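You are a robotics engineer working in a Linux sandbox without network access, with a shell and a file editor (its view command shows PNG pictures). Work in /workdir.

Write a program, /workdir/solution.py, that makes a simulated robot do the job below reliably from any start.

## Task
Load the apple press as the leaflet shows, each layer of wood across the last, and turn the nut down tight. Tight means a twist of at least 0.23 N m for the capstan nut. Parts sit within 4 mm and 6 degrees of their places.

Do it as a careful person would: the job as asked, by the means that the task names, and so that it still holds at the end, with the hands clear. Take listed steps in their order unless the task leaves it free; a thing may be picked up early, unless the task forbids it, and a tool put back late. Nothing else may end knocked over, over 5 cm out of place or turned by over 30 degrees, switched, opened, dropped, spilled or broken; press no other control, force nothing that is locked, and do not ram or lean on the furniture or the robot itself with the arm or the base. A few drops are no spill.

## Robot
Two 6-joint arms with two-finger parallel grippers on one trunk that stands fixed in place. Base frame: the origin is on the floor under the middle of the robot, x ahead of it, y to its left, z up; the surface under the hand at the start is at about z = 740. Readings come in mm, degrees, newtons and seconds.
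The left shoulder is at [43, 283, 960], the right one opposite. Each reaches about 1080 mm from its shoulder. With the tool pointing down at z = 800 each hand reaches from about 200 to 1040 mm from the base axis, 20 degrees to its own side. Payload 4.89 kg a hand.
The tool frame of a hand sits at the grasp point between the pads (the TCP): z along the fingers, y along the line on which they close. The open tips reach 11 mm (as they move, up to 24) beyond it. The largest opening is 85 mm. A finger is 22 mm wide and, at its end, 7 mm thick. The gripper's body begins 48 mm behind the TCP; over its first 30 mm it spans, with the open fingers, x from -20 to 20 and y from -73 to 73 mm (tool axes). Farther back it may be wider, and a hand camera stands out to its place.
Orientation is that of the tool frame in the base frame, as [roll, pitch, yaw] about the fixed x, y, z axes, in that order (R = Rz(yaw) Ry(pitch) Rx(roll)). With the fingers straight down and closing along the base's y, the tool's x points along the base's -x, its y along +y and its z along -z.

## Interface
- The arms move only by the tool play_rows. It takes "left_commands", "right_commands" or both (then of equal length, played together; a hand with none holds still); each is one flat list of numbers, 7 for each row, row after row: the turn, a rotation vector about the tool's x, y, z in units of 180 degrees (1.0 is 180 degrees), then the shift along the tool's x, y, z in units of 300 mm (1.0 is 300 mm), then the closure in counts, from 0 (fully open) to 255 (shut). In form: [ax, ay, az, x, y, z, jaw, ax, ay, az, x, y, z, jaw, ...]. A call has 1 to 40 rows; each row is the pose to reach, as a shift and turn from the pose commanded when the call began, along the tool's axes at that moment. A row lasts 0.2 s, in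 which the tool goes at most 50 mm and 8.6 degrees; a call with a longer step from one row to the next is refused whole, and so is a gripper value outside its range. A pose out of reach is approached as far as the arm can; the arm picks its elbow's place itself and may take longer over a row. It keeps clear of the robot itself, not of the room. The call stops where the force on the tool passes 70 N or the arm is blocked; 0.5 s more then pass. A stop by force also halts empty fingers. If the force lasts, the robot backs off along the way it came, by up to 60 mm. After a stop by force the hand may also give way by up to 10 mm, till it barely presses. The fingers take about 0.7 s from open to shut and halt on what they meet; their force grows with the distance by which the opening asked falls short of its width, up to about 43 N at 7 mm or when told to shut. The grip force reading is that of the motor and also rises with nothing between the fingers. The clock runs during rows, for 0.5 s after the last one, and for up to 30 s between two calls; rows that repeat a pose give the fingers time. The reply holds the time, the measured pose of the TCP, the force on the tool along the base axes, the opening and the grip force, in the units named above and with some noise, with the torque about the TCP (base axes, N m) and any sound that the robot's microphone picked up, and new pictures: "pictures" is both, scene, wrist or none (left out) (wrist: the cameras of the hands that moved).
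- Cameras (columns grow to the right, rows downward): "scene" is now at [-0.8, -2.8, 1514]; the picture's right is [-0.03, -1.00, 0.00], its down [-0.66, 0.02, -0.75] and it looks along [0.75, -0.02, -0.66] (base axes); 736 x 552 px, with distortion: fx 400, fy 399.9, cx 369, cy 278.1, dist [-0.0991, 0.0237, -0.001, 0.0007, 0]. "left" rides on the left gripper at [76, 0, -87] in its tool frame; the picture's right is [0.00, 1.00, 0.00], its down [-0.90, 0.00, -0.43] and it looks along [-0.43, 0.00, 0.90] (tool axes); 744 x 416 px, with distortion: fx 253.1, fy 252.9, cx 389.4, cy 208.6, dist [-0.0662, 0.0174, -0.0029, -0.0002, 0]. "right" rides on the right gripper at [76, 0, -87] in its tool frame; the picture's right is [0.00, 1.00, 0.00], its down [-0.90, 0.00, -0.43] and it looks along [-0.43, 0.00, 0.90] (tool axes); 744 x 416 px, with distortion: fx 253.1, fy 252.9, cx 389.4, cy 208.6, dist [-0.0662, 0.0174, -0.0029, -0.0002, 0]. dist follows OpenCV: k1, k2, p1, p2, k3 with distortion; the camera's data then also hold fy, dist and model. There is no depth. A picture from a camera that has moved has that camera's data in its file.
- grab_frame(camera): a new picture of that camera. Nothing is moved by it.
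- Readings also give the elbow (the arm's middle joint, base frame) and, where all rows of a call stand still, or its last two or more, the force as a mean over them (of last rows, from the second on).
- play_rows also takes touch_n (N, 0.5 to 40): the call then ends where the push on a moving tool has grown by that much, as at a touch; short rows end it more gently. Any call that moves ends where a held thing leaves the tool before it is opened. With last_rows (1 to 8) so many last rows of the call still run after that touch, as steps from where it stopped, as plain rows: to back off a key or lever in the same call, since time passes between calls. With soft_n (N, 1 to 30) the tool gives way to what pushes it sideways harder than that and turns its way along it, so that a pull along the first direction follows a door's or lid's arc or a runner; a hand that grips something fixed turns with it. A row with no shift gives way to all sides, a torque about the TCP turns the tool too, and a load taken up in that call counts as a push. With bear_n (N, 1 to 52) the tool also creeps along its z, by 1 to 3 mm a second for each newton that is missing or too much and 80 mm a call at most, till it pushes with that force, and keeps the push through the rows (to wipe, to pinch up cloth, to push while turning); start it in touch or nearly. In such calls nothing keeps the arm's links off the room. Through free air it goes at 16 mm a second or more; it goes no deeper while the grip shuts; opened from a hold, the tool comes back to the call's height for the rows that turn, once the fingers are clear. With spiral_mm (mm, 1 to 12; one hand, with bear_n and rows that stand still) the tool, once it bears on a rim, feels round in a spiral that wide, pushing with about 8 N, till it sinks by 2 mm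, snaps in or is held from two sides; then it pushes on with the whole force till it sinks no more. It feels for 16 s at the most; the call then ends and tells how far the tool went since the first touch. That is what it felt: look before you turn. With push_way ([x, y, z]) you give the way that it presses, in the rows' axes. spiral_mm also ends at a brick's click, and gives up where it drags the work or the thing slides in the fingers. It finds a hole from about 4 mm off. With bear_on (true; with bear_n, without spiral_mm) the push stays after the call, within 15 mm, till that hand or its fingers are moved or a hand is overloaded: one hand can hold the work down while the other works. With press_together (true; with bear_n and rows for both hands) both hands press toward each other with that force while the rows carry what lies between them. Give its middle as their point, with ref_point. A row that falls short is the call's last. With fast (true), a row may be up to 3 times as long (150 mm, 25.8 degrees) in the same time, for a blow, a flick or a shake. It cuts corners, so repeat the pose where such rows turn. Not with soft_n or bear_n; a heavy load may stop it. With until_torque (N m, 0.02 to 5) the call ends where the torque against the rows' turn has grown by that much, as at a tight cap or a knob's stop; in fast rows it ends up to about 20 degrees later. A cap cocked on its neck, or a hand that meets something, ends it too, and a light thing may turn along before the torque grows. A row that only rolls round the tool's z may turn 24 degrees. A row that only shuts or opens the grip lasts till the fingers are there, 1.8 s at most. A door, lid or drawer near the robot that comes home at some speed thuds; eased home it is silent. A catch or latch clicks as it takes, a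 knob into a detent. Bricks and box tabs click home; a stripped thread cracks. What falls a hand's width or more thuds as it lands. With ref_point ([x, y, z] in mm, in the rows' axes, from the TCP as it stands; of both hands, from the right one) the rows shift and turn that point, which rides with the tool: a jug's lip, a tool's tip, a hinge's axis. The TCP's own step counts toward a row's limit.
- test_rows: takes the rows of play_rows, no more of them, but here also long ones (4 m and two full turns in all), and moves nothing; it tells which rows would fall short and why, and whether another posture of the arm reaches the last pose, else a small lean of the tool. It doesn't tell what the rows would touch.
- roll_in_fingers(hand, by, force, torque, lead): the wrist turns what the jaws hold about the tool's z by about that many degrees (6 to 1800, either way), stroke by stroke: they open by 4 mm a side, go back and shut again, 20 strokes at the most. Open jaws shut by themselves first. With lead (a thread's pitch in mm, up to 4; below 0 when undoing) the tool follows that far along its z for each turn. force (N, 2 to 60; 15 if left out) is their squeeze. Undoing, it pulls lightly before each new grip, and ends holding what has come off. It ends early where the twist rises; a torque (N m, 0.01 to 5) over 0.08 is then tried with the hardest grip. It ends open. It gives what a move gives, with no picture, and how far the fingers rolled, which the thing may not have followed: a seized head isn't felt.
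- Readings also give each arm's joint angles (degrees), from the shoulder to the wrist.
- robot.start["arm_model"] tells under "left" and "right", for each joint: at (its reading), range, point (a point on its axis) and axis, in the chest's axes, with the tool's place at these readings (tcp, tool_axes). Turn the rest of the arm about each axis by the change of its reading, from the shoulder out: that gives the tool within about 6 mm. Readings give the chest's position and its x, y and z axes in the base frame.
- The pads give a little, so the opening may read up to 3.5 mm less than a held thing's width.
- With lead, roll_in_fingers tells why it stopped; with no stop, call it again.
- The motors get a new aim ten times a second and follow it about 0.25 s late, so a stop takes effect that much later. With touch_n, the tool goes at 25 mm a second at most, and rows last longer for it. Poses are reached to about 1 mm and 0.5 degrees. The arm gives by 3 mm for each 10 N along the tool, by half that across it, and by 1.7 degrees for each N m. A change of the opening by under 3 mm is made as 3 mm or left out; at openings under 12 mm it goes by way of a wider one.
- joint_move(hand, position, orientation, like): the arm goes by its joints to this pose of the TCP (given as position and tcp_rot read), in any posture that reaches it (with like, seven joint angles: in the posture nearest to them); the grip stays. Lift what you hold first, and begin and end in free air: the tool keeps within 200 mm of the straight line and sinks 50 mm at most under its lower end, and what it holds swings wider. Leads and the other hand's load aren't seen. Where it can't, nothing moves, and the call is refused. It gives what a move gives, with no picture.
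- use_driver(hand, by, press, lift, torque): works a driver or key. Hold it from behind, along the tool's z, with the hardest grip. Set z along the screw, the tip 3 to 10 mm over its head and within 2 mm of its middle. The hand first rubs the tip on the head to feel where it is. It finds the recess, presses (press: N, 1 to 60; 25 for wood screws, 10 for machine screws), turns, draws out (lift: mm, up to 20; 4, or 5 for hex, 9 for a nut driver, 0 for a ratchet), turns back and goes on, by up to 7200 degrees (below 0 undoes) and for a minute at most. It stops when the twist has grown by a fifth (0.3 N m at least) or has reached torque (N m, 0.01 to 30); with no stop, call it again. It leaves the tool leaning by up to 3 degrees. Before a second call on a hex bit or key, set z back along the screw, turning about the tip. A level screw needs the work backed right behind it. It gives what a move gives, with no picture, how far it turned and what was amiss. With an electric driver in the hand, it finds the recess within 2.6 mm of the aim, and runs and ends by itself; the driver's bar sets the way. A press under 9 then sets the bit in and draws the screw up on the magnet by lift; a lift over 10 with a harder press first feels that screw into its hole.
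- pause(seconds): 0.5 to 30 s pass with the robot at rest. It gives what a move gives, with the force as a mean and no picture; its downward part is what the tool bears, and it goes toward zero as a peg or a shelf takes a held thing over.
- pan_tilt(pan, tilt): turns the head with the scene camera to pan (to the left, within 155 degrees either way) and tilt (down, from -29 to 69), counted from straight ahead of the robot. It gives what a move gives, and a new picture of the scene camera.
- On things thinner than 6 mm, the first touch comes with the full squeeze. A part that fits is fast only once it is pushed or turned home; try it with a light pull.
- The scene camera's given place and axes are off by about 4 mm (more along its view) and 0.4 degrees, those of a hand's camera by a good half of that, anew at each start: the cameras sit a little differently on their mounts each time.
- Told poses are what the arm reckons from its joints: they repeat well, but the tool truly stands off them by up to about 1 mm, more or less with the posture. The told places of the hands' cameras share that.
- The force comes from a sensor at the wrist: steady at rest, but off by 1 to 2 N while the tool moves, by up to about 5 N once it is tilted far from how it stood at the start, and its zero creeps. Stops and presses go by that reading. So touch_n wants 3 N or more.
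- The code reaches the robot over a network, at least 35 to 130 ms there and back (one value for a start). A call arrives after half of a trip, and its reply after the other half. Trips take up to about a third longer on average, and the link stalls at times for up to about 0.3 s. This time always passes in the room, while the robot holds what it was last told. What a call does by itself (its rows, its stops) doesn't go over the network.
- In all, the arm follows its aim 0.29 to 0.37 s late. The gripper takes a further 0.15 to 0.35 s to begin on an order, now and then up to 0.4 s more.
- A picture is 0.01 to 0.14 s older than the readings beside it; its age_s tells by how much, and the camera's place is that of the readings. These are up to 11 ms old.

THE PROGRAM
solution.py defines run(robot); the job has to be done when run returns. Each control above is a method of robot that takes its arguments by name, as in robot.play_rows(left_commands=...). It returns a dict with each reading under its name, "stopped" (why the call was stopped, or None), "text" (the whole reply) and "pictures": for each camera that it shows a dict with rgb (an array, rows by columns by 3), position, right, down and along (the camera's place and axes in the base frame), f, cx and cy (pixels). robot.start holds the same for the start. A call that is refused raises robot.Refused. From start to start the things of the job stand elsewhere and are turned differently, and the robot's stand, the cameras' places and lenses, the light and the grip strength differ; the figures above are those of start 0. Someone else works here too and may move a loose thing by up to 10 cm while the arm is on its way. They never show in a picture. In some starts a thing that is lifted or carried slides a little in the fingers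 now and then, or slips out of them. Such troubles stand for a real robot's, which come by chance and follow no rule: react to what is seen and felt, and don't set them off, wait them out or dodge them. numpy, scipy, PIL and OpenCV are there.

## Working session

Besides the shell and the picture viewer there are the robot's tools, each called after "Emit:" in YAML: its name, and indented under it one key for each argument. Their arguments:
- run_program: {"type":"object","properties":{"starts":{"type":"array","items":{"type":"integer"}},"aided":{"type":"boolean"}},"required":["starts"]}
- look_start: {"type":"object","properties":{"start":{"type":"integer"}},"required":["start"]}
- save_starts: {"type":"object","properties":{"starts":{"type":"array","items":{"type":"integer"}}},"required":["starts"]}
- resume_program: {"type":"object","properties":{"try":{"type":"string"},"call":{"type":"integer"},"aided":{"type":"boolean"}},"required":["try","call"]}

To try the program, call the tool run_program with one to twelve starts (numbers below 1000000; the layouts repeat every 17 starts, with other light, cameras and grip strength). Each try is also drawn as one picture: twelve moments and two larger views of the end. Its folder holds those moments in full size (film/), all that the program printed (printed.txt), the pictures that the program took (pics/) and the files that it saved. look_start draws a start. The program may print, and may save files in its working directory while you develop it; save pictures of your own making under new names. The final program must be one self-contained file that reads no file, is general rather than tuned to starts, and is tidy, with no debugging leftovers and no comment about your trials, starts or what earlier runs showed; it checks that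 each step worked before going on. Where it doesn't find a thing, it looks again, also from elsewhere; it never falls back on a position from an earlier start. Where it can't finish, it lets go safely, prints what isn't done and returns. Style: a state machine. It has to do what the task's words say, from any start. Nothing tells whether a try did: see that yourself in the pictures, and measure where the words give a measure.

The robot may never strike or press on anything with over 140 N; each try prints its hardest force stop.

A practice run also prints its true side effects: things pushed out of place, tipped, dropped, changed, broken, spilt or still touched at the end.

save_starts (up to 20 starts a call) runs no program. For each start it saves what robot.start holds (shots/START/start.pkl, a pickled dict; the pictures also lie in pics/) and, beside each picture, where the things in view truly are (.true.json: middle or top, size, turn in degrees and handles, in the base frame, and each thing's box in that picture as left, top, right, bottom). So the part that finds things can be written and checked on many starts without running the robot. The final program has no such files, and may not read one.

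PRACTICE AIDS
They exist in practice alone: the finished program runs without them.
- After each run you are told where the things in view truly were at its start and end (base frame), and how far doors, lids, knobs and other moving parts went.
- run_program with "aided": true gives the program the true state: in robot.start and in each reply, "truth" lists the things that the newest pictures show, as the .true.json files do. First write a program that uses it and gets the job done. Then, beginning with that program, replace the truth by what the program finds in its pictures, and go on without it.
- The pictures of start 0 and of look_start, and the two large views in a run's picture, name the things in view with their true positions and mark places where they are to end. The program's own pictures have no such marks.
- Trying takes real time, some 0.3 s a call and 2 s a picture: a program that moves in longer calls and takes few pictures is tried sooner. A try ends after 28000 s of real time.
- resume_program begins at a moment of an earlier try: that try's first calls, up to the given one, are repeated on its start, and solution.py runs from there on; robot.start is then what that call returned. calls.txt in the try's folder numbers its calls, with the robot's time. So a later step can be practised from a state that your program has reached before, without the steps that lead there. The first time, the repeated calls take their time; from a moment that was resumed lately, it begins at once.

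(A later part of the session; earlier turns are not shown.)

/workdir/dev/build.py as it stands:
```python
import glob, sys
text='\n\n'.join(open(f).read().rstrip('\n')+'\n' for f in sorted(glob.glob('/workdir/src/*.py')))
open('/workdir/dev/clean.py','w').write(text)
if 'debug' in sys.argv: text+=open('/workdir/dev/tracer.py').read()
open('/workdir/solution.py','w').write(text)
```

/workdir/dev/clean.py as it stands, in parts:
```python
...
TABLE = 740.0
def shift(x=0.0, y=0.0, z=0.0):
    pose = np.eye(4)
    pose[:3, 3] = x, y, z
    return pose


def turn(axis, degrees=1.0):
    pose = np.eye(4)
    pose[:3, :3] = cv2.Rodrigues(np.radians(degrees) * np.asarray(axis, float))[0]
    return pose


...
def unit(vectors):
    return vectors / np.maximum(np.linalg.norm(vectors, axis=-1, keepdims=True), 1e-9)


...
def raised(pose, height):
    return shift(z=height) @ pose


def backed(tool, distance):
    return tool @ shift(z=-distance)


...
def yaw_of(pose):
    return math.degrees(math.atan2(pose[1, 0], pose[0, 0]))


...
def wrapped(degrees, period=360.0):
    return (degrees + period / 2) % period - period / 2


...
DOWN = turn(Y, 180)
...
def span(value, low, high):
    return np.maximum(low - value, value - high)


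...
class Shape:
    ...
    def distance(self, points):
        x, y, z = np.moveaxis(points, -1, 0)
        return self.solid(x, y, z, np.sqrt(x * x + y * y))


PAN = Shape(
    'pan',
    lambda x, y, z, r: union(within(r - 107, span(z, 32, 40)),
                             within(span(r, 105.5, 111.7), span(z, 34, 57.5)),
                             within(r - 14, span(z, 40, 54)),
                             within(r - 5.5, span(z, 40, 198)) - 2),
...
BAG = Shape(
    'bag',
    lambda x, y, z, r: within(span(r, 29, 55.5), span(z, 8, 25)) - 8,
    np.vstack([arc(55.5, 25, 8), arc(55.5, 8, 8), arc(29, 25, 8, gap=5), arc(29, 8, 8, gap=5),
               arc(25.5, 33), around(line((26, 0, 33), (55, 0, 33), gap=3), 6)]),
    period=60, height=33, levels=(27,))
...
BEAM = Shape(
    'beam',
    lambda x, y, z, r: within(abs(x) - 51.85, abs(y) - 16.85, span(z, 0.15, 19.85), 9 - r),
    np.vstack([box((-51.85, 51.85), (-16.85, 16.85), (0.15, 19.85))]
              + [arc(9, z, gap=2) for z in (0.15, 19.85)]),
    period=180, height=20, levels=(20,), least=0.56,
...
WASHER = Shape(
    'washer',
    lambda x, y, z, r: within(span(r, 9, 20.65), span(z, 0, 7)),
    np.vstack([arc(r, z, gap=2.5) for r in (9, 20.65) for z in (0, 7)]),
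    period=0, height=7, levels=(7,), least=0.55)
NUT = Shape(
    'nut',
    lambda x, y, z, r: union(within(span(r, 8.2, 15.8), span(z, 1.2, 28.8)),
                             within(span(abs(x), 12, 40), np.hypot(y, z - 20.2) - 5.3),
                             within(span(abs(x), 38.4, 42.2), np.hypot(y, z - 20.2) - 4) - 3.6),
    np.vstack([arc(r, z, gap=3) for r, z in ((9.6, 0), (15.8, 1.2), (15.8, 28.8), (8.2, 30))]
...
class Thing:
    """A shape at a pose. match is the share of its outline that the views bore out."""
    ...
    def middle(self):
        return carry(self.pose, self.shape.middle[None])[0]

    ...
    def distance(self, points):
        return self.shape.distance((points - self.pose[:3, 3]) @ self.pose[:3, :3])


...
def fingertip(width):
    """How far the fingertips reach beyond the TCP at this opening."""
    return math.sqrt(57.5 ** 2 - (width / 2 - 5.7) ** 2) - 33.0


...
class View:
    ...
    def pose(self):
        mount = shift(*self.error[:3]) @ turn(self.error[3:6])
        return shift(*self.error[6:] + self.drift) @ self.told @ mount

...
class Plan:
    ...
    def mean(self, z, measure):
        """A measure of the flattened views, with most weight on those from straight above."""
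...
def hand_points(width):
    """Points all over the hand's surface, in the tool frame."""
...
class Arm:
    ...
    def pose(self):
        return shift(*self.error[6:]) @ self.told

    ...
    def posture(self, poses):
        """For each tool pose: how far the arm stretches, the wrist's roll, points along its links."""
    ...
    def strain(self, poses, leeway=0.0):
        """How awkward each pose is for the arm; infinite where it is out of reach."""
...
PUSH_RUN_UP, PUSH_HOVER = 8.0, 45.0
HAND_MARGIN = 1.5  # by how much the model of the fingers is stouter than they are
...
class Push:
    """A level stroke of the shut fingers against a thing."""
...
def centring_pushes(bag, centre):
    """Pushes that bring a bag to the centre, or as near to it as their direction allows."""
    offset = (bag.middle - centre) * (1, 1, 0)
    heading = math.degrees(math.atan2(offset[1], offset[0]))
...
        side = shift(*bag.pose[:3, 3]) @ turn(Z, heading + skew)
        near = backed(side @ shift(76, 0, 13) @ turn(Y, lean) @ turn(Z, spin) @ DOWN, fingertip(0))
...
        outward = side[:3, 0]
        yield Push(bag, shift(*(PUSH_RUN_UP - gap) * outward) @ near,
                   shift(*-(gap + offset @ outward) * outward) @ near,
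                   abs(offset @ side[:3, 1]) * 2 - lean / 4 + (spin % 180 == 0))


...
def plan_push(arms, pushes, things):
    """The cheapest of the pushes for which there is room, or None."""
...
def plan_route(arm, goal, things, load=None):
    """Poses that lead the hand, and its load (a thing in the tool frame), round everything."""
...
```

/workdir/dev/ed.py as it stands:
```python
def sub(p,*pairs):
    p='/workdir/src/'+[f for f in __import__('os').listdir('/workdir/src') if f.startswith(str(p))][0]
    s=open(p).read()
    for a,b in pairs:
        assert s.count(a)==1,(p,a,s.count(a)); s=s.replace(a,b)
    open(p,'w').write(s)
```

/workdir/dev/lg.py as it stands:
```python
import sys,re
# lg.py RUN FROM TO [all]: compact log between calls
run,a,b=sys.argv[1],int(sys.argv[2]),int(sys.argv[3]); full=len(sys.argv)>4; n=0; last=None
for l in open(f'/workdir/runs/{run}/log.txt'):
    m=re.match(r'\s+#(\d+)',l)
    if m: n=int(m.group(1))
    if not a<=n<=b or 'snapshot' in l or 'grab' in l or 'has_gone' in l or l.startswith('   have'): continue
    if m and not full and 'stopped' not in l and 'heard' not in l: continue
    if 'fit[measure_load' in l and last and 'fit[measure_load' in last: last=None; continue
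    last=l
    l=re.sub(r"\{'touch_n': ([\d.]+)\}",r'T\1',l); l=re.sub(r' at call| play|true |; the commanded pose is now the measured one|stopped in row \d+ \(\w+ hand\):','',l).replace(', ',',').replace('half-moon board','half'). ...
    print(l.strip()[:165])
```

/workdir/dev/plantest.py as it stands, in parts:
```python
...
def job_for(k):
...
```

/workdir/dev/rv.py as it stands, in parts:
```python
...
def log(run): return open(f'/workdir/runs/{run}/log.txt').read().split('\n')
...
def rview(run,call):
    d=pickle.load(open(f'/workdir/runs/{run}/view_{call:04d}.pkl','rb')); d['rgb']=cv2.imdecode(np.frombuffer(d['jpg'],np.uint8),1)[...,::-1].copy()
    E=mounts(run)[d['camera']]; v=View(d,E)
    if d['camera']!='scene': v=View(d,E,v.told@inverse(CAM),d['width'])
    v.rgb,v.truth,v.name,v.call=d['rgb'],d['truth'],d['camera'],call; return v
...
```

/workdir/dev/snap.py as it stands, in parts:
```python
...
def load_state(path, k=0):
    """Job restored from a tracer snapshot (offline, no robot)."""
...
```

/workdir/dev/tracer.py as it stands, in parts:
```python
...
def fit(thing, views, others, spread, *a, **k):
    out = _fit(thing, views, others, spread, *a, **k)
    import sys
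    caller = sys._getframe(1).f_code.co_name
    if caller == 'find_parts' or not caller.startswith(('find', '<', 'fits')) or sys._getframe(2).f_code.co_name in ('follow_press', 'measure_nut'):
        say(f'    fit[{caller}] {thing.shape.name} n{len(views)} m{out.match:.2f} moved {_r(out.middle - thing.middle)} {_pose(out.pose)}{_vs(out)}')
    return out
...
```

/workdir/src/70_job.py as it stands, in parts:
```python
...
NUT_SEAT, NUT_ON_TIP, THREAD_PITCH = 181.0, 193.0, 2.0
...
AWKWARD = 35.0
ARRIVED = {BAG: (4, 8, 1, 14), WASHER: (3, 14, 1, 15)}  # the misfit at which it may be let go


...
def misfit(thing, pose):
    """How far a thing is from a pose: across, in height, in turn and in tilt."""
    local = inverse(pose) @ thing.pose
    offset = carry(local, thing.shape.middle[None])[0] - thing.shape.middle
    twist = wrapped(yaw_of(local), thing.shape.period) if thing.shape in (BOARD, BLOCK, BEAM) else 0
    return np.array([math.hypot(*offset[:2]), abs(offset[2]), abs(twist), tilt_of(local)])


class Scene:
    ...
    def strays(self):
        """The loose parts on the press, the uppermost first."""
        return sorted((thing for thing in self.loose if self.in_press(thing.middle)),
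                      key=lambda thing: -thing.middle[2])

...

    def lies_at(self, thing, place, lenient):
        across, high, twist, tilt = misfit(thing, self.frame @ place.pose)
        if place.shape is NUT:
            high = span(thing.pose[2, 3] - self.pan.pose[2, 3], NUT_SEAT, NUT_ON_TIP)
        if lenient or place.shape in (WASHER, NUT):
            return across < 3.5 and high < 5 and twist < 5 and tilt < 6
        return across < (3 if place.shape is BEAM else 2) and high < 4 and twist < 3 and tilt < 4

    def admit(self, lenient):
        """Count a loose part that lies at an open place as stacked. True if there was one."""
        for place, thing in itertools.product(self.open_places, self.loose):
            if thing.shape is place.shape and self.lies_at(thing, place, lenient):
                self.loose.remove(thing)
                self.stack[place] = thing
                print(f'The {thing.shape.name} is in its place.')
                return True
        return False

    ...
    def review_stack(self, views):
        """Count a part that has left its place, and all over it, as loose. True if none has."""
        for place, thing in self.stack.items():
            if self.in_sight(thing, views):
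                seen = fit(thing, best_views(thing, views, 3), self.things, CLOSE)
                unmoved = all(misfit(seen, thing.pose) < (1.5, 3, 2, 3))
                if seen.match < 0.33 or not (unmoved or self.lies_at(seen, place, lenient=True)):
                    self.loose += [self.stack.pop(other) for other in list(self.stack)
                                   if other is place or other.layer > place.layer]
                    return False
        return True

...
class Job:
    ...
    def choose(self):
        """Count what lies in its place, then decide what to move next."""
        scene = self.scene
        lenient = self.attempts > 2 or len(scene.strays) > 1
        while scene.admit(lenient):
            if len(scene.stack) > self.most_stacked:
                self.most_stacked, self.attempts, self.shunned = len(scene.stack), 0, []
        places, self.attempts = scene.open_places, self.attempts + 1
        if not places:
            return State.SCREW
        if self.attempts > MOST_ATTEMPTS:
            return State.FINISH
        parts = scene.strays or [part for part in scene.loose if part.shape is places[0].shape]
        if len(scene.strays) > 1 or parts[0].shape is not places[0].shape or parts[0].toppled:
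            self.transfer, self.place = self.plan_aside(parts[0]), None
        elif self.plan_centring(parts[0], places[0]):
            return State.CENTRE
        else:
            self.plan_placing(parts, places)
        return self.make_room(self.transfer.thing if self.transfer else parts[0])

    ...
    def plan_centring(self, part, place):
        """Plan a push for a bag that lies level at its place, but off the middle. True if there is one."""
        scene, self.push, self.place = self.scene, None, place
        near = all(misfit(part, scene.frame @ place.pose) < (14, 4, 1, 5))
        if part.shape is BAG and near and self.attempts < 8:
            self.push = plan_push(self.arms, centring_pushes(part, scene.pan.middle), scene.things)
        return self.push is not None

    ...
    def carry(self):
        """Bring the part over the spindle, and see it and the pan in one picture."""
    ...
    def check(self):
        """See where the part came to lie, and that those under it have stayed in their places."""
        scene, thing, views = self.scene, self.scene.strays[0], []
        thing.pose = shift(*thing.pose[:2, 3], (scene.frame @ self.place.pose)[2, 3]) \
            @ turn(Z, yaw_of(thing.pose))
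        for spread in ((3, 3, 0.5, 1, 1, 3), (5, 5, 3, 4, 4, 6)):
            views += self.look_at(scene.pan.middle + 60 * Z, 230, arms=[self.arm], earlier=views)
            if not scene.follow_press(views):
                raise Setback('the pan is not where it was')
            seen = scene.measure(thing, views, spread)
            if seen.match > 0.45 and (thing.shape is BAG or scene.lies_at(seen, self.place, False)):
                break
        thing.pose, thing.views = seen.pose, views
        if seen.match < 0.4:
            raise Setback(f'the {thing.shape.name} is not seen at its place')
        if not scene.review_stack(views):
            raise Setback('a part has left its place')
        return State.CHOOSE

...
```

```bash
cd /workdir; export OMP_NUM_THREADS=1 OPENBLAS_NUM_THREADS=1; python3 dev/lg.py 020_start50 60 135 | grep -v -E "find_parts|mounts" | cut -c1-200 | head -70; python3 w/t18.py $(ls runs | grep -E '^020_') 2>&1 | cut -c1-420
```

```text
== CARRY 61
fit[load] bag n1 m0.60 moved [0.6,0.9,-0.1] [719.7,-113.1,977.3] yaw 144.7 tilt 10.8 | ERR [-1.0,0.9,-0.5] dyaw 0.0 tilt 11
fit[load] bag n1 m0.61 moved [0.7,1.2,-0.2] [719.9,-112.8,977.1] yaw 144.8 tilt 10.9 | ERR [-0.8,1.1,-0.7] dyaw 0.0 tilt 11
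fit[load] bag n1 m0.62 moved [0.0,0.3,-0.1] [807.9,-80.0,978.5] yaw 144.9 tilt 11.3 | ERR [-0.7,0.9,-1.3] dyaw 0.0 tilt 11
fit[fp] pan n1 m0.70 moved [-0.1,0.0,-0.0] [807.4,-78.1,740.0] yaw -0.0 tilt 0.0 | ERR [-1.6,0.9,-0.0] dyaw 0.0 tilt 0
== LOWER 66
== RELEASE 71
== CHECK 74
fit[fp] pan n1 m0.77 moved [-0.1,0.9,-0.0] [807.3,-77.1,740.0] yaw -0.0 tilt 0.0 | ERR [-1.7,1.8,-0.0] dyaw 0.0 tilt 0
fit[measure] bag n1 m0.56 moved [-1.6,-6.5,-0.0] [806.4,-85.5,813.0] yaw 145.3 tilt 0.2 | ERR [-0.6,2.5,0.5] dyaw 0.0 tilt 0
== CHOOSE 76
push bag right cost -2.6 [796.7,-172.5,849.0] -> [798.5,-156.2,849.0] lean 18
== CENTRE 76
== CHECK 82
fit[fp] pan n1 m0.77 moved [-0.2,0.0,-0.0] [807.1,-77.1,740.0] yaw -0.0 tilt 0.0 | ERR [-1.9,1.8,-0.0] dyaw 0.0 tilt 0
fit[measure] bag n1 m0.56 moved [11.5,6.4,-0.1] [818.6,-70.8,812.9] yaw 144.6 tilt 0.4 | ERR [-2.4,2.3,0.4] dyaw 0.0 tilt 0
== CHOOSE 84
push bag left cost 23.3 [849.7,11.2,848.9] -> [843.3,-5.8,848.9] lean 18
== CENTRE 84
== CHECK 91
fit[fp] pan n1 m0.79 moved [0.7,-0.8,-0.0] [807.8,-77.9,740.0] yaw -0.0 tilt 0.0 | ERR [-1.2,1.0,-0.0] dyaw 0.0 tilt 0
fit[measure] bag n1 m0.61 moved [1.5,3.1,-0.3] [817.5,-76.9,812.7] yaw 143.6 tilt 0.5 | ERR [-1.4,1.0,0.2] dyaw 0.0 tilt 0
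== CHOOSE 93
push bag right cost 21.3 [866.9,-146.2,849.6] -> [859.4,-135.7,849.6] lean 8
== CENTRE 93
== CHECK 100
fit[fp] pan n1 m0.80 moved [1.5,0.7,-0.0] [809.2,-77.2,740.0] yaw -0.0 tilt 0.0 | ERR [0.2,1.7,-0.0] dyaw 0.0 tilt 0
fit[measure] bag n1 m0.52 moved [0.3,0.0,-0.2] [817.1,-73.7,812.8] yaw 143.1 tilt 0.8 | ERR [1.3,1.5,0.3] dyaw 0.0 tilt 0
== CHOOSE 102
push bag left cost 16.4 [824.7,13.8,848.8] -> [823.6,1.4,848.8] lean 18
== CENTRE 102
== CHECK 109
fit[fp] pan n1 m0.78 moved [-1.4,-0.7,-0.0] [807.8,-78.0,740.0] yaw -0.0 tilt 0.0 | ERR [-1.2,1.0,-0.0] dyaw 0.0 tilt 0
fit[measure] bag n1 m0.60 moved [-0.1,2.0,-0.4] [815.1,-75.7,812.6] yaw 142.9 tilt 0.6 | ERR [-0.7,1.2,0.1] dyaw 0.0 tilt 0
== CHOOSE 111
push bag left cost 12.6 [835.3,9.4,848.6] -> [832.6,-2.2,848.6] lean 18
== CENTRE 111
== CHECK 117
fit[fp] pan n1 m0.78 moved [0.0,-0.0,-0.0] [807.8,-78.0,740.0] yaw -0.0 tilt 0.0 | ERR [-1.2,0.9,-0.0] dyaw 0.0 tilt 0
fit[measure] bag n1 m0.61 moved [0.2,1.3,-0.4] [814.5,-77.3,812.6] yaw 143.1 tilt 0.8 | ERR [-1.3,1.5,0.1] dyaw 0.0 tilt 0
== CHOOSE 119
push bag right cost 15.2 [864.5,-149.5,848.7] -> [858.0,-140.1,848.7] lean 18
== CENTRE 119
== CHECK 126
fit[fp] pan n1 m0.80 moved [1.5,0.6,-0.0] [809.4,-77.4,740.0] yaw -0.0 tilt 0.0 | ERR [0.3,1.5,-0.0] dyaw 0.0 tilt 0
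fit[measure] bag n1 m0.52 moved [0.9,-0.8,-0.3] [815.6,-75.7,812.7] yaw 142.4 tilt 0.5 | ERR [0.6,1.4,0.2] dyaw 0.0 tilt 0
== CHOOSE 128
** SETBACK no way is found to take the bag
== RECOVER 128
== SEARCH 128
fit[fp] pan n1 m0.79 moved [-0.4,0.8,0.0] [809.0,-76.6,740.0] yaw -0.0 tilt 0.0 | ERR [-0.1,2.3,0.0] dyaw 0.0 tilt 0
fit[fp] pan n1 m0.68 moved [-0.8,-1.3,0.0] [808.6,-78.7,740.0] yaw -0.0 tilt 0.0 | ERR [-0.4,0.2,-0.0] dyaw 0.0 tilt 0
fit[fp] pan n1 m0.72 moved [-0.4,-0.6,0.0] [809.0,-78.0,740.0] yaw -0.0 tilt 0.0 | ERR [-0.1,0.9,-0.0] dyaw 0.0 tilt 0
== CHOOSE 134
** SETBACK no way is found to take the bag
== RECOVER 134
== SURVEY 134
020_start40 REL z796 out 0.8 lat -0.7 yaw -33 t0 | REL z829 out 6.2 lat -1.4 yaw 26 t0 | CEN z829 out -13.9 lat 1.4 yaw 11 t0 | REL z829 out 4.1 lat 0.2 yaw 27 t0 | CEN z829 out -0.3 lat -0.9 yaw 28 t0
020_start42 REL z796 out 2.0 lat 1.0 yaw 30 t0 | REL z829 out 5.4 lat 0.6 yaw -90 t0 | CEN z829 out 2.2 lat 0.5 yaw -91 t0 | CEN z829 out 0.0 lat -0.0 yaw -90 t0
020_start44 REL z796 out 1.4 lat -0.3 yaw 150 t0 | REL z829 out 10.0 lat 0.8 yaw 90 t0 | CEN z829 out 2.8 lat -1.6 yaw 89 t0
020_start47 REL z796 out -1.4 lat -0.1 yaw -35 t0 | REL z829 out 9.8 lat -0.2 yaw -154 t0 | CEN z829 out -1.3 lat -0.5 yaw -155 t0
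020_start49 REL z796 out 1.7 lat 1.4 yaw -87 t0 | CEN z796 out 0.0 lat 0.0 yaw -88 t0 | REL z829 out 10.3 lat -0.7 yaw -146 t0 | CEN z829 out 1.7 lat -1.0 yaw -147 t0
020_start50 REL z796 out 1.8 lat 1.4 yaw -157 t0 | REL z829 out 9.2 lat -1.0 yaw 25 t0 | CEN z829 out -7.5 lat 11.1 yaw -36 t0 | CEN z829 out 5.0 lat -8.7 yaw -36 t0 | CEN z829 out 1.5 lat 7.9 yaw -37 t0 | CEN z829 out 3.1 lat -6.6 yaw -37 t0 | CEN z829 out 2.0 lat -6.7 yaw -37 t0 | CEN z829 out 2.1 lat 6.0 yaw -37 t0
```

```bash
cd /workdir; export OMP_NUM_THREADS=1 OPENBLAS_NUM_THREADS=1; for r in 020_start50 020_start40 020_start47; do n=$(grep -n "push bag" runs/$r/log.txt | head -1 | cut -d: -f1); sed -n "$((n-3)),$((n+14))p" runs/$r/log.txt | grep -v -E "snapshot|grab|==" | cut -c1-210; echo; done; python3 w/t20.py $(ls runs | grep -E '^020_') 2>&1 | cut -c1-200
```

```text
    fit[follow_press] pan n1 m0.77 moved [-0.1, 0.9, -0.0] [807.3, -77.1, 740.0] yaw -0.0 tilt 0.0 | ERR [-1.7, 1.8, -0.0] dyaw 0.0 true tilt 0
    fit[measure] bag n1 m0.56 moved [-1.6, -6.5, -0.0] [806.4, -85.5, 813.0] yaw 145.3 tilt 0.2 | ERR [-0.6, 2.5, 0.5] dyaw 0.0 true tilt 0
   push bag right cost -2.6 [796.7, -172.5, 849.0] -> [798.5, -156.2, 849.0] lean 18
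  #77 t171 play 19  r [798.3, -172.6, 894.6] [161.8, 0.1, 173.3] w0.0 F[0.6, -1.1, 0.5] T[0.16, 0.09, 0.02]
  #78 t173 play 3  r [798.2, -172.6, 894.9] [161.8, 0.1, 173.3] w0.0 F[0.64, -0.9, 0.49] T[0.15, 0.09, 0.02]
  #79 t175 play 10 {'touch_n': 5.0} r [797.4, -172.3, 849.1] [162.3, 0.2, 173.8] w0.0 F[0.4, -1.2, 0.8] T[0.17, 0.06, 0.02]
  #80 t178 play 9 {'touch_n': 12} r [799.6, -155.9, 849.3] [161.8, 0.1, 173.8] w0.0 F[0.4, -1.3, 0.5] T[0.19, 0.06, 0.01]
  #81 t179 play 3  r [799.6, -161.9, 849.3] [161.8, 0.1, 173.9] w0.0 F[0.2, -0.6, 0.3] T[0.12, 0.04, -0.01]
  #82 t182 play 10  r [799.9, -162.1, 973.4] [161.8, -0.3, 173.8] w0.0 F[0.0, -0.7, 0.0] T[0.14, 0.02, -0.02]
  #83 t186 play 16  r [803.5, -102.9, 1026.7] [179.9, -12.0, 79.8] w85.3 F[0.3, -0.9, -0.5] T[0.15, 0.04, 0.0]
    fit[follow_press] pan n1 m0.77 moved [-0.2, 0.0, -0.0] [807.1, -77.1, 740.0] yaw -0.0 tilt 0.0 | ERR [-1.9, 1.8, -0.0] dyaw 0.0 true tilt 0
    fit[measure] bag n1 m0.56 moved [11.5, 6.4, -0.1] [818.6, -70.8, 812.9] yaw 144.6 tilt 0.4 | ERR [-2.4, 2.3, 0.4] dyaw 0.0 true tilt 0
   push bag left cost 23.3 [849.7, 11.2, 848.9] -> [843.3, -5.8, 848.9] lean 18

    fit[follow_press] pan n1 m0.77 moved [-0.6, 0.8, -0.0] [853.5, -28.7, 740.0] yaw -0.0 tilt 0.0 | ERR [-1.5, 1.3, 0.0] dyaw 0.0 true tilt 0
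    fit[measure] bag n1 m0.61 moved [-1.1, -3.0, -0.5] [852.1, -33.9, 812.6] yaw 146.3 tilt 0.4 | ERR [-0.8, 2.2, 0.1] dyaw 0.0 true tilt 0
   push bag right cost -2.6 [830.7, -118.6, 848.6] -> [834.0, -105.7, 848.6] lean 18
  #77 t175 play 12  r [830.5, -117.8, 892.4] [161.8, -0.2, 165.8] w0.0 F[-1.4, 0.7, -1.2] T[-0.05, -0.22, -0.06]
  #78 t176 play 3  r [830.4, -117.7, 892.7] [161.8, -0.2, 165.8] w0.0 F[-1.44, 0.67, -1.23] T[0.01, -0.21, -0.05]
  #79 t179 play 10 {'touch_n': 5.0} r [829.9, -118.7, 847.6] [161.8, -0.2, 165.8] w0.0 F[-1.7, 1.0, -1.5] T[-0.06, -0.25, -0.07]
  #80 t181 play 7 {'touch_n': 12} r [833.7, -105.8, 848.0] [162.3, 0.0, 165.7] w0.0 F[-2.1, -1.5, -0.3] T[-0.02, -0.2, -0.06]
  #81 t183 play 3  r [832.3, -110.6, 847.3] [162.3, 0.0, 165.8] w0.0 F[-0.9, 1.0, -1.3] T[-0.09, -0.13, -0.04]
  #82 t185 play 10  r [831.6, -110.8, 972.6] [162.3, 0.0, 165.8] w0.0 F[-1.3, 1.2, -2.3] T[-0.08, -0.19, -0.08]
  #83 t188 play 9  r [837.4, -67.6, 1021.0] [164.9, -11.9, 120.2] w84.7 F[-0.9, 0.5, -1.5] T[-0.02, -0.16, -0.03]
    fit[follow_press] pan n1 m0.77 moved [-0.1, 0.9, 0.0] [853.4, -27.8, 740.0] yaw -0.0 tilt 0.0 | ERR [-1.6, 1.2, 0.0] dyaw 0.0 true tilt 0
    fit[measure] bag n1 m0.31 moved [0.3, 5.5, 0.0] [853.4, -22.6, 813.0] yaw 142.4 tilt 0.4 | ERR [-6.5, -6.7, 0.5] dyaw 0.0 true tilt 0
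  #85 t193 play 21  r [832.7, -56.5, 1023.5] [-169.4, 9.0, -84.2] w84.7 F[-1.4, 0.0, -0.8] T[0.0, -0.21, -0.02]
  #86 t195 play 7  r [830.7, -53.3, 1024.2] [-164.9, 0.2, -40.0] w84.7 F[-1.1, 0.5, -1.3] T[-0.03, -0.2, -0.03]

    fit[follow_press] pan n1 m0.78 moved [1.4, -0.6, 0.0] [835.2, -29.8, 740.0] yaw -0.0 tilt 0.0 | ERR [1.2, -0.9, 0.0] dyaw 0.0 true tilt 0
    fit[measure] bag n1 m0.64 moved [-4.4, 5.9, -0.1] [830.7, -20.8, 812.9] yaw -33.9 tilt 0.4 | ERR [0.8, -0.9, 0.4] dyaw 0.0 true tilt 0
   push bag left cost -2.6 [792.6, 57.8, 848.9] -> [800.5, 41.6, 848.9] lean 18
  #76 t171 play 10  l [793.6, 58.2, 895.3] [-162.1, 0.1, -154.4] w0.0 F[0.1, -0.6, 0.6] T[0.13, 0.02, -0.01]
  #77 t172 play 3  l [793.6, 58.2, 895.3] [-162.1, 0.1, -154.4] w0.0 F[0.1, -0.68, 0.73] T[0.14, 0.03, -0.01]
  #78 t175 play 10 {'touch_n': 5.0} l [792.9, 58.0, 849.7] [-162.1, 0.1, -153.9] w0.0 F[0.2, -0.4, 0.2] T[0.1, 0.02, -0.02]
  #79 t178 play 10 {'touch_n': 12} l [799.7, 41.8, 850.1] [-162.1, 0.1, -154.4] w0.0 F[-1.2, 1.8, 2.2] T[0.1, 0.01, -0.01]
  #80 t179 play 3  l [797.5, 46.8, 850.2] [-162.1, 0.1, -154.4] w0.0 F[0.1, -0.6, 0.5] T[0.13, 0.0, 0.01]
  #81 t182 play 10  l [797.9, 47.4, 973.4] [-162.1, 0.1, -154.4] w0.0 F[-0.2, -0.6, 0.2] T[0.12, -0.04, -0.02]
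  #82 t184 play 7  l [819.4, 9.7, 1022.7] [-165.0, -12.4, -119.9] w84.6 F[-0.3, 0.1, 0.1] T[0.03, -0.06, -0.02]
    fit[follow_press] pan n1 m0.77 moved [-0.1, 0.1, 0.0] [835.1, -29.8, 740.0] yaw -0.0 tilt 0.0 | ERR [1.1, -0.8, 0.0] dyaw 0.0 true tilt 0
    fit[measure] bag n1 m0.64 moved [1.0, -1.1, -0.1] [835.7, -30.2, 812.9] yaw -34.8 tilt 0.3 | ERR [0.8, -0.3, 0.4] dyaw 0.0 true tilt 0
   plan cage left cost 6.8 place 2 grip at [-72.0, 0.0, 93.5] lean 0 askew 0 open 28

020_start40 z829 tip-bag along 86.2 lat -3.2 tip-pan 72.3 tipz -4.1 rel 5 moved 21.1 planned 5.3 lean 18 F 2.6
020_start40 z829 tip-bag along 72.0 lat 2.5 tip-pan 71.7 tipz -2.5 rel 22 moved 4.4 planned 4.8 lean 18 F 0.8
020_start42 z829 tip-bag along 69.9 lat -1.1 tip-pan 72.1 tipz -4.3 rel 16 moved 3.2 planned 5.8 lean 18 F 1.6
020_start42 z829 tip-bag along 71.7 lat -1.0 tip-pan 71.7 tipz -3.2 rel 24 moved 2.2 planned 2.2 lean 18 F 3.5
020_start44 z829 tip-bag along 70.5 lat 1.6 tip-pan 73.3 tipz -3.5 rel 12 moved 7.3 planned 9.5 lean 18 F 1.9
020_start47 z829 tip-bag along 72.6 lat 0.3 tip-pan 71.2 tipz -1.9 rel -29 moved 11.2 planned 10.0 lean 18 F 2.2
020_start49 z796 tip-bag along 71.3 lat 1.1 tip-pan 71.3 tipz -2.4 rel 9 moved 2.2 planned 2.2 lean 18 F 2.7
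020_start49 z829 tip-bag along 71.8 lat 0.4 tip-pan 73.5 tipz -3.2 rel 29 moved 8.6 planned 10.2 lean 18 F 4.0
020_start50 z829 tip-bag along 77.2 lat -12.1 tip-pan 69.9 tipz -2.7 rel -0 moved 16.4 planned 8.4 lean 18 F 1.4
020_start50 z829 tip-bag along 69.9 lat 2.4 tip-pan 74.4 tipz -1.7 rel -15 moved 5.4 planned 10.2 lean 18 F 4.5
020_start50 z829 tip-bag along 73.1 lat 1.1 tip-pan 73.9 tipz -2.7 rel -17 moved 4.2 planned 4.9 lean 8 F 3.6
020_start50 z829 tip-bag along 72.5 lat -0.6 tip-pan 75.1 tipz -2.5 rel 2 moved 2.0 planned 4.4 lean 18 F 3.7
020_start50 z829 tip-bag along 71.9 lat 1.4 tip-pan 73.5 tipz -2.7 rel -6 moved 1.9 planned 3.9 lean 18 F 3.5
020_start50 z829 tip-bag along 70.4 lat 0.8 tip-pan 72.2 tipz -2.5 rel -18 moved 2.2 planned 3.4 lean 18 F 4.4
```

```bash
cd /workdir; export OMP_NUM_THREADS=1 OPENBLAS_NUM_THREADS=1; PYTHONPATH=dev python3 - <<'E'
from ed import sub
sub(60,('''    for skew, lean, spin in itertools.product(range(-60, 61, 20), (18, 8, 0, -8), range(0, 360, 90)):
        side = shift(*bag.pose[:3, 3]) @ turn(Z, heading + skew)
        near = backed(side @ shift(76, 0, 13) @ turn(Y, lean) @ turn(Z, spin) @ DOWN, fingertip(0))
''','''    for skew, lean, spin, z in itertools.product((0, -20, 20, -40, 40), (18, 8, 0, -8, -16),
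                                                 range(0, 360, 45), (13, 21)):
        side = shift(*bag.pose[:3, 3]) @ turn(Z, heading + skew)
        near = backed(side @ shift(76, 0, z) @ turn(Y, lean) @ turn(Z, spin) @ DOWN, fingertip(0))
'''),
('abs(offset @ side[:3, 1]) * 2 - lean / 4 + (spin % 180 == 0))','4 * abs(offset @ side[:3, 1]) - lean / 4 + z / 4 + (spin % 180 != 90))'))
sub(70,('''    def lies_at(self, thing, place, lenient):
        across, high, twist, tilt = misfit(thing, self.frame @ place.pose)
        if place.shape is NUT:
            high = span(thing.pose[2, 3] - self.pan.pose[2, 3], NUT_SEAT, NUT_ON_TIP)
        if lenient or place.shape in (WASHER, NUT):
            return across < 3.5 and high < 5 and twist < 5 and tilt < 6
        return across < (3 if place.shape is BEAM else 2) and high < 4 and twist < 3 and tilt < 4

    def admit(self, lenient):
''','''    def lies_at(self, thing, place, slack):
        """Whether the thing is at the place; slack runs from 0, for well, to 1, for passably."""
        off = misfit(thing, self.frame @ place.pose)
        if place.shape is NUT:
            off[1] = span(thing.pose[2, 3] - self.pan.pose[2, 3], NUT_SEAT, NUT_ON_TIP)
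        slack = np.clip(slack, {BEAM: 0.5, WASHER: 1, NUT: 1}.get(place.shape, 0), 1)
        return all(off < (1 - slack) * WELL_PLACED + slack * PASSABLY_PLACED)

    def admit(self, slack):
'''),
('self.lies_at(thing, place, lenient):','self.lies_at(thing, place, slack):'),
('self.lies_at(seen, place, lenient=True)','self.lies_at(seen, place, slack=1)'),
('scene.lies_at(seen, self.place, False)','scene.lies_at(seen, self.place, slack=0)'),
('''        lenient = self.attempts > 2 or len(scene.strays) > 1
        while scene.admit(lenient):''','''        slack = 1 if len(scene.strays) > 1 else (self.attempts - 1) / 5
        while scene.admit(slack):'''),
('''ARRIVED = {BAG: (4, 8, 1, 14), WASHER: (3, 14, 1, 15)}  # the misfit at which it may be let go
''','''
# Misfits: across, in height, in turn and in tilt.
WELL_PLACED, PASSABLY_PLACED = np.array([(2, 4, 3, 4), (3.5, 5, 5, 6)])
ARRIVED = {BAG: (4, 8, 1, 14), WASHER: (3, 14, 1, 15)}
'''),
('''< (14, 4, 1, 5))
        if part.shape is BAG and near and self.attempts < 8:''','''< (18, 4, 1, 5))
        if part.shape is BAG and near and self.attempts % 7:'''))
E
python3 dev/build.py debug; cat > w/t17.py <<'E'
import sys; sys.path.insert(0,'/workdir/dev')
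from snap import *
import time
for f in sys.argv[1:]:
  J=load_state(f); s=J.scene; bag=s.strays[0]
  print(f,(bag.middle-s.pan.middle).round(1), s.pan.middle.round(), J.attempts)
  for z,off in ((813,4),(813,14),(780,4),(780,14)):
    if z<800: s.stack={}
    out=[]; t=time.time()
    for h in (-60,-30,-15,0,15,30,60,120,180):
        bag.pose=shift(*(s.pan.middle[:2]+off*np.array([math.cos(math.radians(h)),math.sin(math.radians(h))])),z)
        p=plan_push(J.arms,centring_pushes(bag,s.pan.middle),s.things)
        if not p: out.append('%d none'%h); continue
        way=unit((p.end-p.start)[:3,3]); tip=(p.end@shift(z=fingertip(0)))[:3,3]
        lean=math.degrees(math.asin(p.end[:3,2]@way))
        try: plan_route(p.arm,raised(p.start,PUSH_HOVER),s.things); r=''
        except Setback as e: r='NO ROUTE'
        out.append('%d:%s c%.0f s%.0f l%.0f z%.0f y%.1f%s'%(h,p.arm.side[0],p.cost,wrapped(math.degrees(math.atan2(-way[1],-way[0]))-h),lean,tip[2]-z,abs(p.end[:3,1]@way),r))
    print(z,off,' | '.join(out),'%.1fs'%((time.time()-t)/9))
E
python3 w/t17.py runs/020_start40/state_0076_CHOOSE.pkl runs/020_start50/state_0084_CHOOSE.pkl;  grep -A3000 -m1 '== SCREW' runs/020_start42/log.txt | grep -E "until_torque|follow_press" | sed -E 's/.*until_torque.* F(\[[^]]*\]) T(\[[^]]*\]).*/F\1/; s/.*moved \[[^]]*\] (\[[^]]*\]).*ERR (\[[^]]*\]).*/\1E\2/' | tr -d ' ' | tr '\n' ' ' | cut -c1-1200
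```

```text
runs/020_start40/state_0076_CHOOSE.pkl [ -1.3  -5.1 -11. ] [854. -29. 840.] 1
813 4 -60:r c7 s-20 l18 z13 y1.0 | -30:r c17 s-40 l18 z13 y1.0 | -15:r c30 s-40 l-8 z13 y0.7 | 0 none | 15 none | 30:l c24 s40 l18 z13 y1.0 | 60:l c12 s20 l18 z13 y1.0 | 120:l c3 s0 l18 z13 y1.0 | 180:r c1 s0 l18 z13 y1.0 0.2s
813 14 -60:r c15 s0 l-0 z13 y0.7 | -30:r c44 s-40 l18 z13 y1.0 | -15 none | 0 none | 15 none | 30 none | 60:l c26 s20 l18 z13 y1.0 | 120:l c3 s0 l18 z13 y1.0 | 180:r c1 s0 l18 z13 y1.0 0.1s
780 4 -60:r c8 s-20 l18 z13 y1.0 | -30:r c17 s-40 l18 z13 y1.0 | -15:r c27 s-40 l0 z13 y0.0 | 0 none | 15 none | 30:l c24 s40 l18 z13 y1.0 | 60:l c13 s20 l18 z13 y1.0 | 120:l c5 s0 l18 z13 y1.0 | 180:r c2 s0 l18 z13 y1.0 0.2s
780 14 -60:r c17 s0 l8 z21 y1.0 | -30:r c46 s-40 l18 z21 y1.0 | -15:r c60 s-40 l-8 z21 y0.7 | 0 none | 15 none | 30 none | 60:l c29 s20 l18 z21 y1.0 | 120:l c7 s0 l18 z21 y1.0 | 180:r c5 s0 l18 z21 y1.0 0.2s
runs/020_start50/state_0084_CHOOSE.pkl [ 11.6   6.5 -10.6] [807. -77. 840.] 2
813 4 -60:r c2 s0 l18 z13 y1.0 | -30:r c10 s0 l-0 z13 y0.7 | -15:r c12 s0 l-8 z13 y0.7 | 0:r c13 s0 l-8 z13 y0.7 | 15:r c14 s0 l-8 z13 y0.7 | 30:r c14 s-0 l-8 z13 y0.7 | 60:l c9 s20 l18 z13 y1.0 | 120:r c1 s0 l18 z13 y1.0 | 180:r c1 s0 l18 z13 y1.0 0.1s
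813 14 -60:r c2 s-0 l18 z13 y1.0 | -30:r c11 s-0 l-0 z13 y0.7 | -15:r c13 s0 l-8 z13 y0.7 | 0:r c14 s0 l-8 z13 y0.7 | 15:r c15 s0 l-8 z13 y0.7 | 30:r c15 s0 l-8 z13 y0.7 | 60:r c14 s0 l-8 z13 y0.7 | 120:r c1 s0 l18 z13 y1.0 | 180:r c1 s0 l18 z13 y1.0 0.2s
780 4 -60:r c3 s0 l18 z13 y1.0 | -30:r c10 s0 l0 z13 y0.0 | -15:r c13 s0 l-0 z13 y1.0 | 0:r c16 s0 l-0 z13 y1.0NO ROUTE | 15:r c18 s0 l-0 z13 y1.0NO ROUTE | 30:l c18 s40 l18 z13 y1.0 | 60:l c11 s20 l18 z13 y1.0 | 120:r c2 s0 l18 z13 y1.0 | 180:r c2 s0 l18 z13 y1.0 0.4s
780 14 -60:r c6 s-0 l18 z21 y1.0 | -30:r c15 s-0 l0 z21 y1.0 | -15:r c18 s0 l0 z21 y1.0NO ROUTE | 0:r c37 s-20 l0 z21 y1.0 | 15:r c44 s-20 l-8 z21 y0.7 | 30:r c44 s20 l-8 z21 y0.7 | 60:l c17 s0 l18 z21 y1.0 | 120:r c5 s0 l18 z21 y1.0 | 180:r c5 s0 l18 z21 y1.0 0.3s
[777.7,-79.4,740.0]E[-2.3,0.7,0.0] F[7.7,8.5,2.3] F[14.7,6.9,2.1] [777.1,-80.2,740.0]E[-2.9,-0.1,0.0] F[13.2,6.0,1.5] F[13.8,2.9,2.4] [776.8,-80.3,740.0]E[-3.2,-0.3,0.0] F[14.8,6.3,0.2] F[15.5,2.1,-0.6] [776.9,-80.8,740.0]E[-3.1,0.2,0.0] F[14.7,5.6,0.0] F[16.2,2.2,-0.6] [776.8,-81.3,740.0]E[-3.2,-0.2,0.0] F[12.3,7.1,-0.3] F[14.5,2.2,-0.6] [776.9,-83.3,740.0]E[-3.1,-0.3,0.0] F[13.0,5.9,-0.5] F[19.3,3.8,-0.6] [778.6,-82.4,740.0]E[-1.4,0.6,0.0] F[2.7,0.4,-0.1] F[6.3,1.2,0.0] [776.7,-83.5,740.0]E[-3.3,-0.4,0.0] F[6.4,8.0,-0.8] F[14.9,6.6,-0.2] F[20.3,3.9,-0.2] [778.1,-82.4,740.0]E[-1.9,0.6,0.0] F[6.9,1.0,0.0] F[9.2,-1.7,-0.5] [776.8,-83.6,740.0]E[-3.2,-0.6,0.0] F[8.3,10.0,-0.1] F[0.6,2.7,-1.1] [777.7,-82.2,740.0]E[-2.3,0.8,0.0] [776.9,-82.9,740.0]E[-2.1,0.2,0.0] 
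```

```bash
cd /workdir; export OMP_NUM_THREADS=1 OPENBLAS_NUM_THREADS=1; cat > w/t22.py <<'E'
import sys; sys.path.insert(0,'/workdir/dev')
from rv import *
for run in sys.argv[1:]:
    L=log(run); cs=[]; n=0
    for l in L:
        m=re.match(r'\s+#(\d+) t0 grab',l)
        if m: n=int(m.group(1))
        if 'fit[follow_press]' in l and n not in cs: cs.append(n)
    J=load_state(sorted(glob.glob(f'runs/{run}/state_*CHOOSE.pkl'))[0])
    for side in ('left','right'):
        rows=[]
        for c in cs:
            v=rview(run,c)
            if v.name!=side: continue
            T=[t for t in v.truth if 'pan' in t['name']]
            if not T: continue
            st=[f for f in sorted(glob.glob(f'runs/{run}/state_*.pkl')) if int(f.split('state_')[1][:4])<=c][-1]
            try: s=load_state(st).scene
            except Exception: continue
            pan=Thing(PAN,shift(*T[0]['centre'][:2],740))
            f=fit(pan,[v],[t for t in s.things if t.shape is not PAN],(2,2,0.05,0.02,0.02,0.02))
            if f.match>0.55: rows.append((yaw_of(v.tool),v.pose[2,3],*(f.middle-pan.middle)[:2]))
        R=np.array(rows); 
        if len(R)<6: continue
        e=R[:,2]+1j*R[:,3]; A=np.c_[np.ones(len(R)),np.exp(1j*np.radians(R[:,0]))]
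        x=np.linalg.lstsq(A,e,rcond=None)[0]; res=e-A@x
        print(run,side,len(R),'scatter %.2f'%np.sqrt(np.mean(abs(e-e.mean())**2)),'const',np.round(x[0],1),'turning',np.round(x[1],1),'rest %.2f'%np.sqrt(np.mean(abs(res)**2)),flush=True)
E
(python3 w/t22.py 020_start42 020_start40 020_start44 > w/p1.txt 2>&1 & python3 w/t22.py 020_start47 020_start49 019_start41 > w/p2.txt 2>&1; wait); cat w/p1.txt w/p2.txt
```

```text
020_start42 left 7 scatter 0.47 const (1+0.2j) turning (0.5+0.1j) rest 0.15
020_start42 right 23 scatter 1.14 const (-1.8-0.1j) turning (-1-0.4j) rest 0.41
020_start40 left 10 scatter 0.95 const (-0.3-0.5j) turning (-0.2-0.9j) rest 0.45
020_start40 right 39 scatter 1.23 const (-0.3+1.3j) turning (0.4+1.3j) rest 0.29
020_start44 left 13 scatter 0.47 const (0.7-0.1j) turning (0.4+0.1j) rest 0.22
020_start44 right 16 scatter 1.37 const (-1.3+0.3j) turning (-1.3+0.6j) rest 0.39
020_start47 left 9 scatter 1.62 const (1.1+0.8j) turning (1.4+0.7j) rest 0.33
020_start47 right 29 scatter 0.92 const (-1.6+0.5j) turning (-0.6+0.7j) rest 0.30
020_start49 left 6 scatter 0.36 const (0.1+0.6j) turning (-0.3-0j) rest 0.18
020_start49 right 27 scatter 1.55 const (0.8+0.2j) turning (1.4-0.4j) rest 0.40
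019_start41 left 7 scatter 0.65 const (1.1-0.7j) turning (0.5-0.6j) rest 0.21
019_start41 right 32 scatter 1.20 const (-1.5+0.2j) turning (-1.2+0.2j) rest 0.33
```

```bash
cd /workdir; export OMP_NUM_THREADS=1 OPENBLAS_NUM_THREADS=1; PYTHONPATH=dev python3 - <<'E'
from ed import sub
sub(60,('''    for skew, lean, spin, z in itertools.product((0, -20, 20, -40, 40), (18, 8, 0, -8, -16),
                                                 range(0, 360, 45), (13, 21)):
        side = shift(*bag.pose[:3, 3]) @ turn(Z, heading + skew)
        near = backed(side @ shift(76, 0, z) @ turn(Y, lean) @ turn(Z, spin) @ DOWN, fingertip(0))
        gap = bag.distance(carry(near, hand_points(0))).min() + HAND_MARGIN
        outward = side[:3, 0]
        yield Push(bag, shift(*(PUSH_RUN_UP - gap) * outward) @ near,
                   shift(*-(gap + offset @ outward) * outward) @ near,
                   4 * abs(offset @ side[:3, 1]) - lean / 4 + z / 4 + (spin % 180 != 90))
''','''    for lean, slant, spin, z in itertools.product((18, 8, 0, -8, -16), (0, -25, 25),
                                                  range(0, 360, 45), (13, 21)):
        fingers = shift(76, 0, z) @ turn(X, slant) @ turn(Y, lean) @ turn(Z, spin) @ DOWN
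        near = backed(fingers, fingertip(0))
        touching = shift(-BAG.distance(carry(near, hand_points(0))).min() - HAND_MARGIN) @ near
        cost = (z - lean + abs(slant) / 2) / 4 + (spin % 180 != 90)
        for skew in (0, -20, 20, -40, 40, -60, 60):
            side = shift(*bag.pose[:3, 3]) @ turn(Z, heading + skew)
            along, aside, _ = offset @ side[:3, :3]
            yield Push(bag, side @ shift(PUSH_RUN_UP) @ touching, side @ shift(-along) @ touching,
                       cost + 4 * abs(aside))
'''),
('''        if cost < limit:
            best = Push(push.thing, push.start, push.end, cost, arms[a])
''','''        if cost < limit:
            with suppress(Setback):
                plan_route(arms[a], raised(push.start, PUSH_HOVER), things)
                best = Push(push.thing, push.start, push.end, cost, arms[a])
'''))
sub(70,('''            for x, y in ((520, 430), (520, 150), (680, 150), (800, 150), (800, 430), (680, 430)):
                lean = turn(Y, -14 if x > 700 else 0) @ turn(Z, arm.sign * yaw)
''','''            for x, y, spin in SWEEP:
                lean = turn(Y, -14 if x > 750 else 0) @ turn(Z, arm.sign * (yaw + spin))
'''),
('BEAM_FROM_SPOUT = 135.0\n','''SWEEP = ((520, 430, 0), (520, 150, 0), (680, 150, 0), (740, 80, -150), (800, 150, 0), (800, 430, 0),
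         (680, 430, 0))
BEAM_FROM_SPOUT = 135.0
'''))
E
python3 dev/build.py debug; python3 w/t17.py runs/020_start40/state_0076_CHOOSE.pkl runs/020_start50/state_0084_CHOOSE.pkl; python3 - <<'E'
import sys; sys.path.insert(0,'/workdir/dev')
from plantest import *
J=job_for(0)
for a in J.arms:
    for x,y,sp in SWEEP:
        P=shift(x,a.sign*y,TABLE+315)@turn(Y,-14 if x>750 else 0)@turn(Z,a.sign*sp)@DOWN
        print(a.side,x,y,sp,np.round(a.posture(P)[:2]),a.strain(P).round(1))
E
```

```text
runs/020_start40/state_0076_CHOOSE.pkl [ -1.3  -5.1 -11. ] [854. -29. 840.] 1
813 4 -60:r c4 s0 l18 z13 y1.0 | -30:r c9 s0 l-0 z13 y1.0 | -15:r c11 s-0 l-8 z13 y1.0 | 0:r c16 s0 l-8 z13 y1.0 | 15:l c17 s0 l-8 z13 y1.0 | 30:l c13 s20 l18 z13 y1.0 | 60:l c7 s0 l18 z13 y1.0 | 120:l c3 s0 l18 z13 y1.0 | 180:r c1 s0 l18 z13 y1.0 0.2s
813 14 -60:r c4 s-0 l18 z13 y1.0 | -30:r c9 s0 l-0 z13 y1.0 | -15:r c12 s-0 l-8 z13 y1.0 | 0:r c17 s0 l-16 z13 y1.0 | 15:l c18 s0 l-8 z13 y1.0 | 30:l c14 s-0 l-0 z13 y1.0 | 60:l c7 s0 l18 z13 y1.0 | 120:l c3 s0 l18 z13 y1.0 | 180:r c1 s0 l18 z13 y1.0 0.2s
780 4 -60:r c7 s0 l18 z13 y1.0 | -30:r c10 s0 l-0 z13 y1.0 | -15:r c13 s-0 l-8 z13 y1.0 | 0:r c17 s0 l-8 z13 y0.0 | 15:l c18 s0 l-8 z13 y0.0 | 30:l c15 s-0 l-0 z13 y1.0 | 60:l c9 s0 l18 z13 y1.0 | 120:l c5 s0 l18 z13 y1.0 | 180:r c2 s0 l18 z13 y1.0 0.3s
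780 14 -60:r c15 s-0 l8 z21 y0.7 | -30:r c18 s-0 l-8 z21 y0.0 | -15:r c18 s-0 l-8 z21 y0.0 | 0:r c22 s0 l-16 z21 y0.0 | 15:l c24 s0 l-8 z21 y0.0 | 30:l c21 s0 l-8 z21 y0.0 | 60:l c18 s0 l8 z21 y0.7 | 120:l c7 s0 l18 z21 y1.0 | 180:r c5 s0 l18 z21 y1.0 0.4s
runs/020_start50/state_0084_CHOOSE.pkl [ 11.6   6.5 -10.6] [807. -77. 840.] 2
813 4 -60:r c2 s0 l18 z13 y1.0 | -30:r c4 s0 l18 z13 y1.0 | -15:r c7 s0 l8 z13 y1.0 | 0:r c10 s0 l0 z13 y1.0 | 15:r c11 s0 l-8 z13 y1.0 | 30:l c12 s-0 l8 z13 y1.0 | 60:l c7 s-0 l18 z13 y1.0 | 120:r c1 s0 l18 z13 y1.0 | 180:r c1 s0 l18 z13 y1.0 0.2s
813 14 -60:r c2 s-0 l18 z13 y1.0 | -30:r c5 s-0 l18 z13 y1.0 | -15:r c8 s0 l8 z13 y1.0 | 0:r c11 s0 l0 z13 y1.0 | 15:r c12 s-0 l-8 z13 y1.0 | 30:l c12 s0 l8 z13 y1.0 | 60:l c7 s0 l18 z13 y1.0 | 120:r c1 s0 l18 z13 y1.0 | 180:r c1 s0 l18 z13 y1.0 0.2s
780 4 -60:r c3 s0 l18 z13 y1.0 | -30:r c7 s0 l18 z13 y1.0 | -15:r c9 s0 l8 z13 y1.0 | 0:r c11 s0 l-0 z13 y1.0 | 15:r c13 s0 l-8 z13 y1.0 | 30:l c13 s-0 l8 z13 y1.0 | 60:l c9 s-0 l18 z13 y1.0 | 120:r c2 s0 l18 z13 y1.0 | 180:r c2 s0 l18 z13 y1.0 0.3s
780 14 -60:r c6 s-0 l18 z21 y1.0 | -30:r c15 s-0 l0 z21 y1.0 | -15:r c17 s0 l8 z21 y0.7 | 0:r c18 s0 l-8 z21 y0.0 | 15:r c19 s-0 l-8 z21 y0.0 | 30:r c20 s0 l-8 z21 y0.0 | 60:l c17 s0 l18 z21 y1.0 | 120:r c5 s0 l18 z21 y1.0 | 180:r c5 s0 l18 z21 y1.0 0.7s
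left 520 430 0 [479.  18.] 0.0
left 520 150 0 [535. -16.] 0.0
left 680 150 0 [656. -12.] 0.0
left 740 80 -150 [731. 134.] 0.2
left 800 150 0 [694. -11.] 0.0
left 800 430 0 [648.  12.] 0.0
left 680 430 0 [607.  13.] 0.0
right 520 430 0 [479. -18.] 0.0
right 520 150 0 [536.  16.] 0.0
right 680 150 0 [656.  12.] 0.0
right 740 80 -150 [ 731. -134.] 0.2
right 800 150 0 [695.  11.] 0.0
right 800 430 0 [648. -12.] 0.0
right 680 430 0 [607. -13.] 0.0
```

```bash
cd /workdir; echo /workdir/runs/020_start50/state_0084_CHOOSE.pkl > dev/resume.txt; echo noscrew > dev/mode.txt; sed -n 82,87p runs/020_start50/calls.txt | cut -c1-150
```

```text
82 181.6 s play_rows
83 185.5 s play_rows
84 185.6 s grab_frame
85 189.7 s play_rows
86 193.9 s play_rows
87 195.2 s play_rows
```

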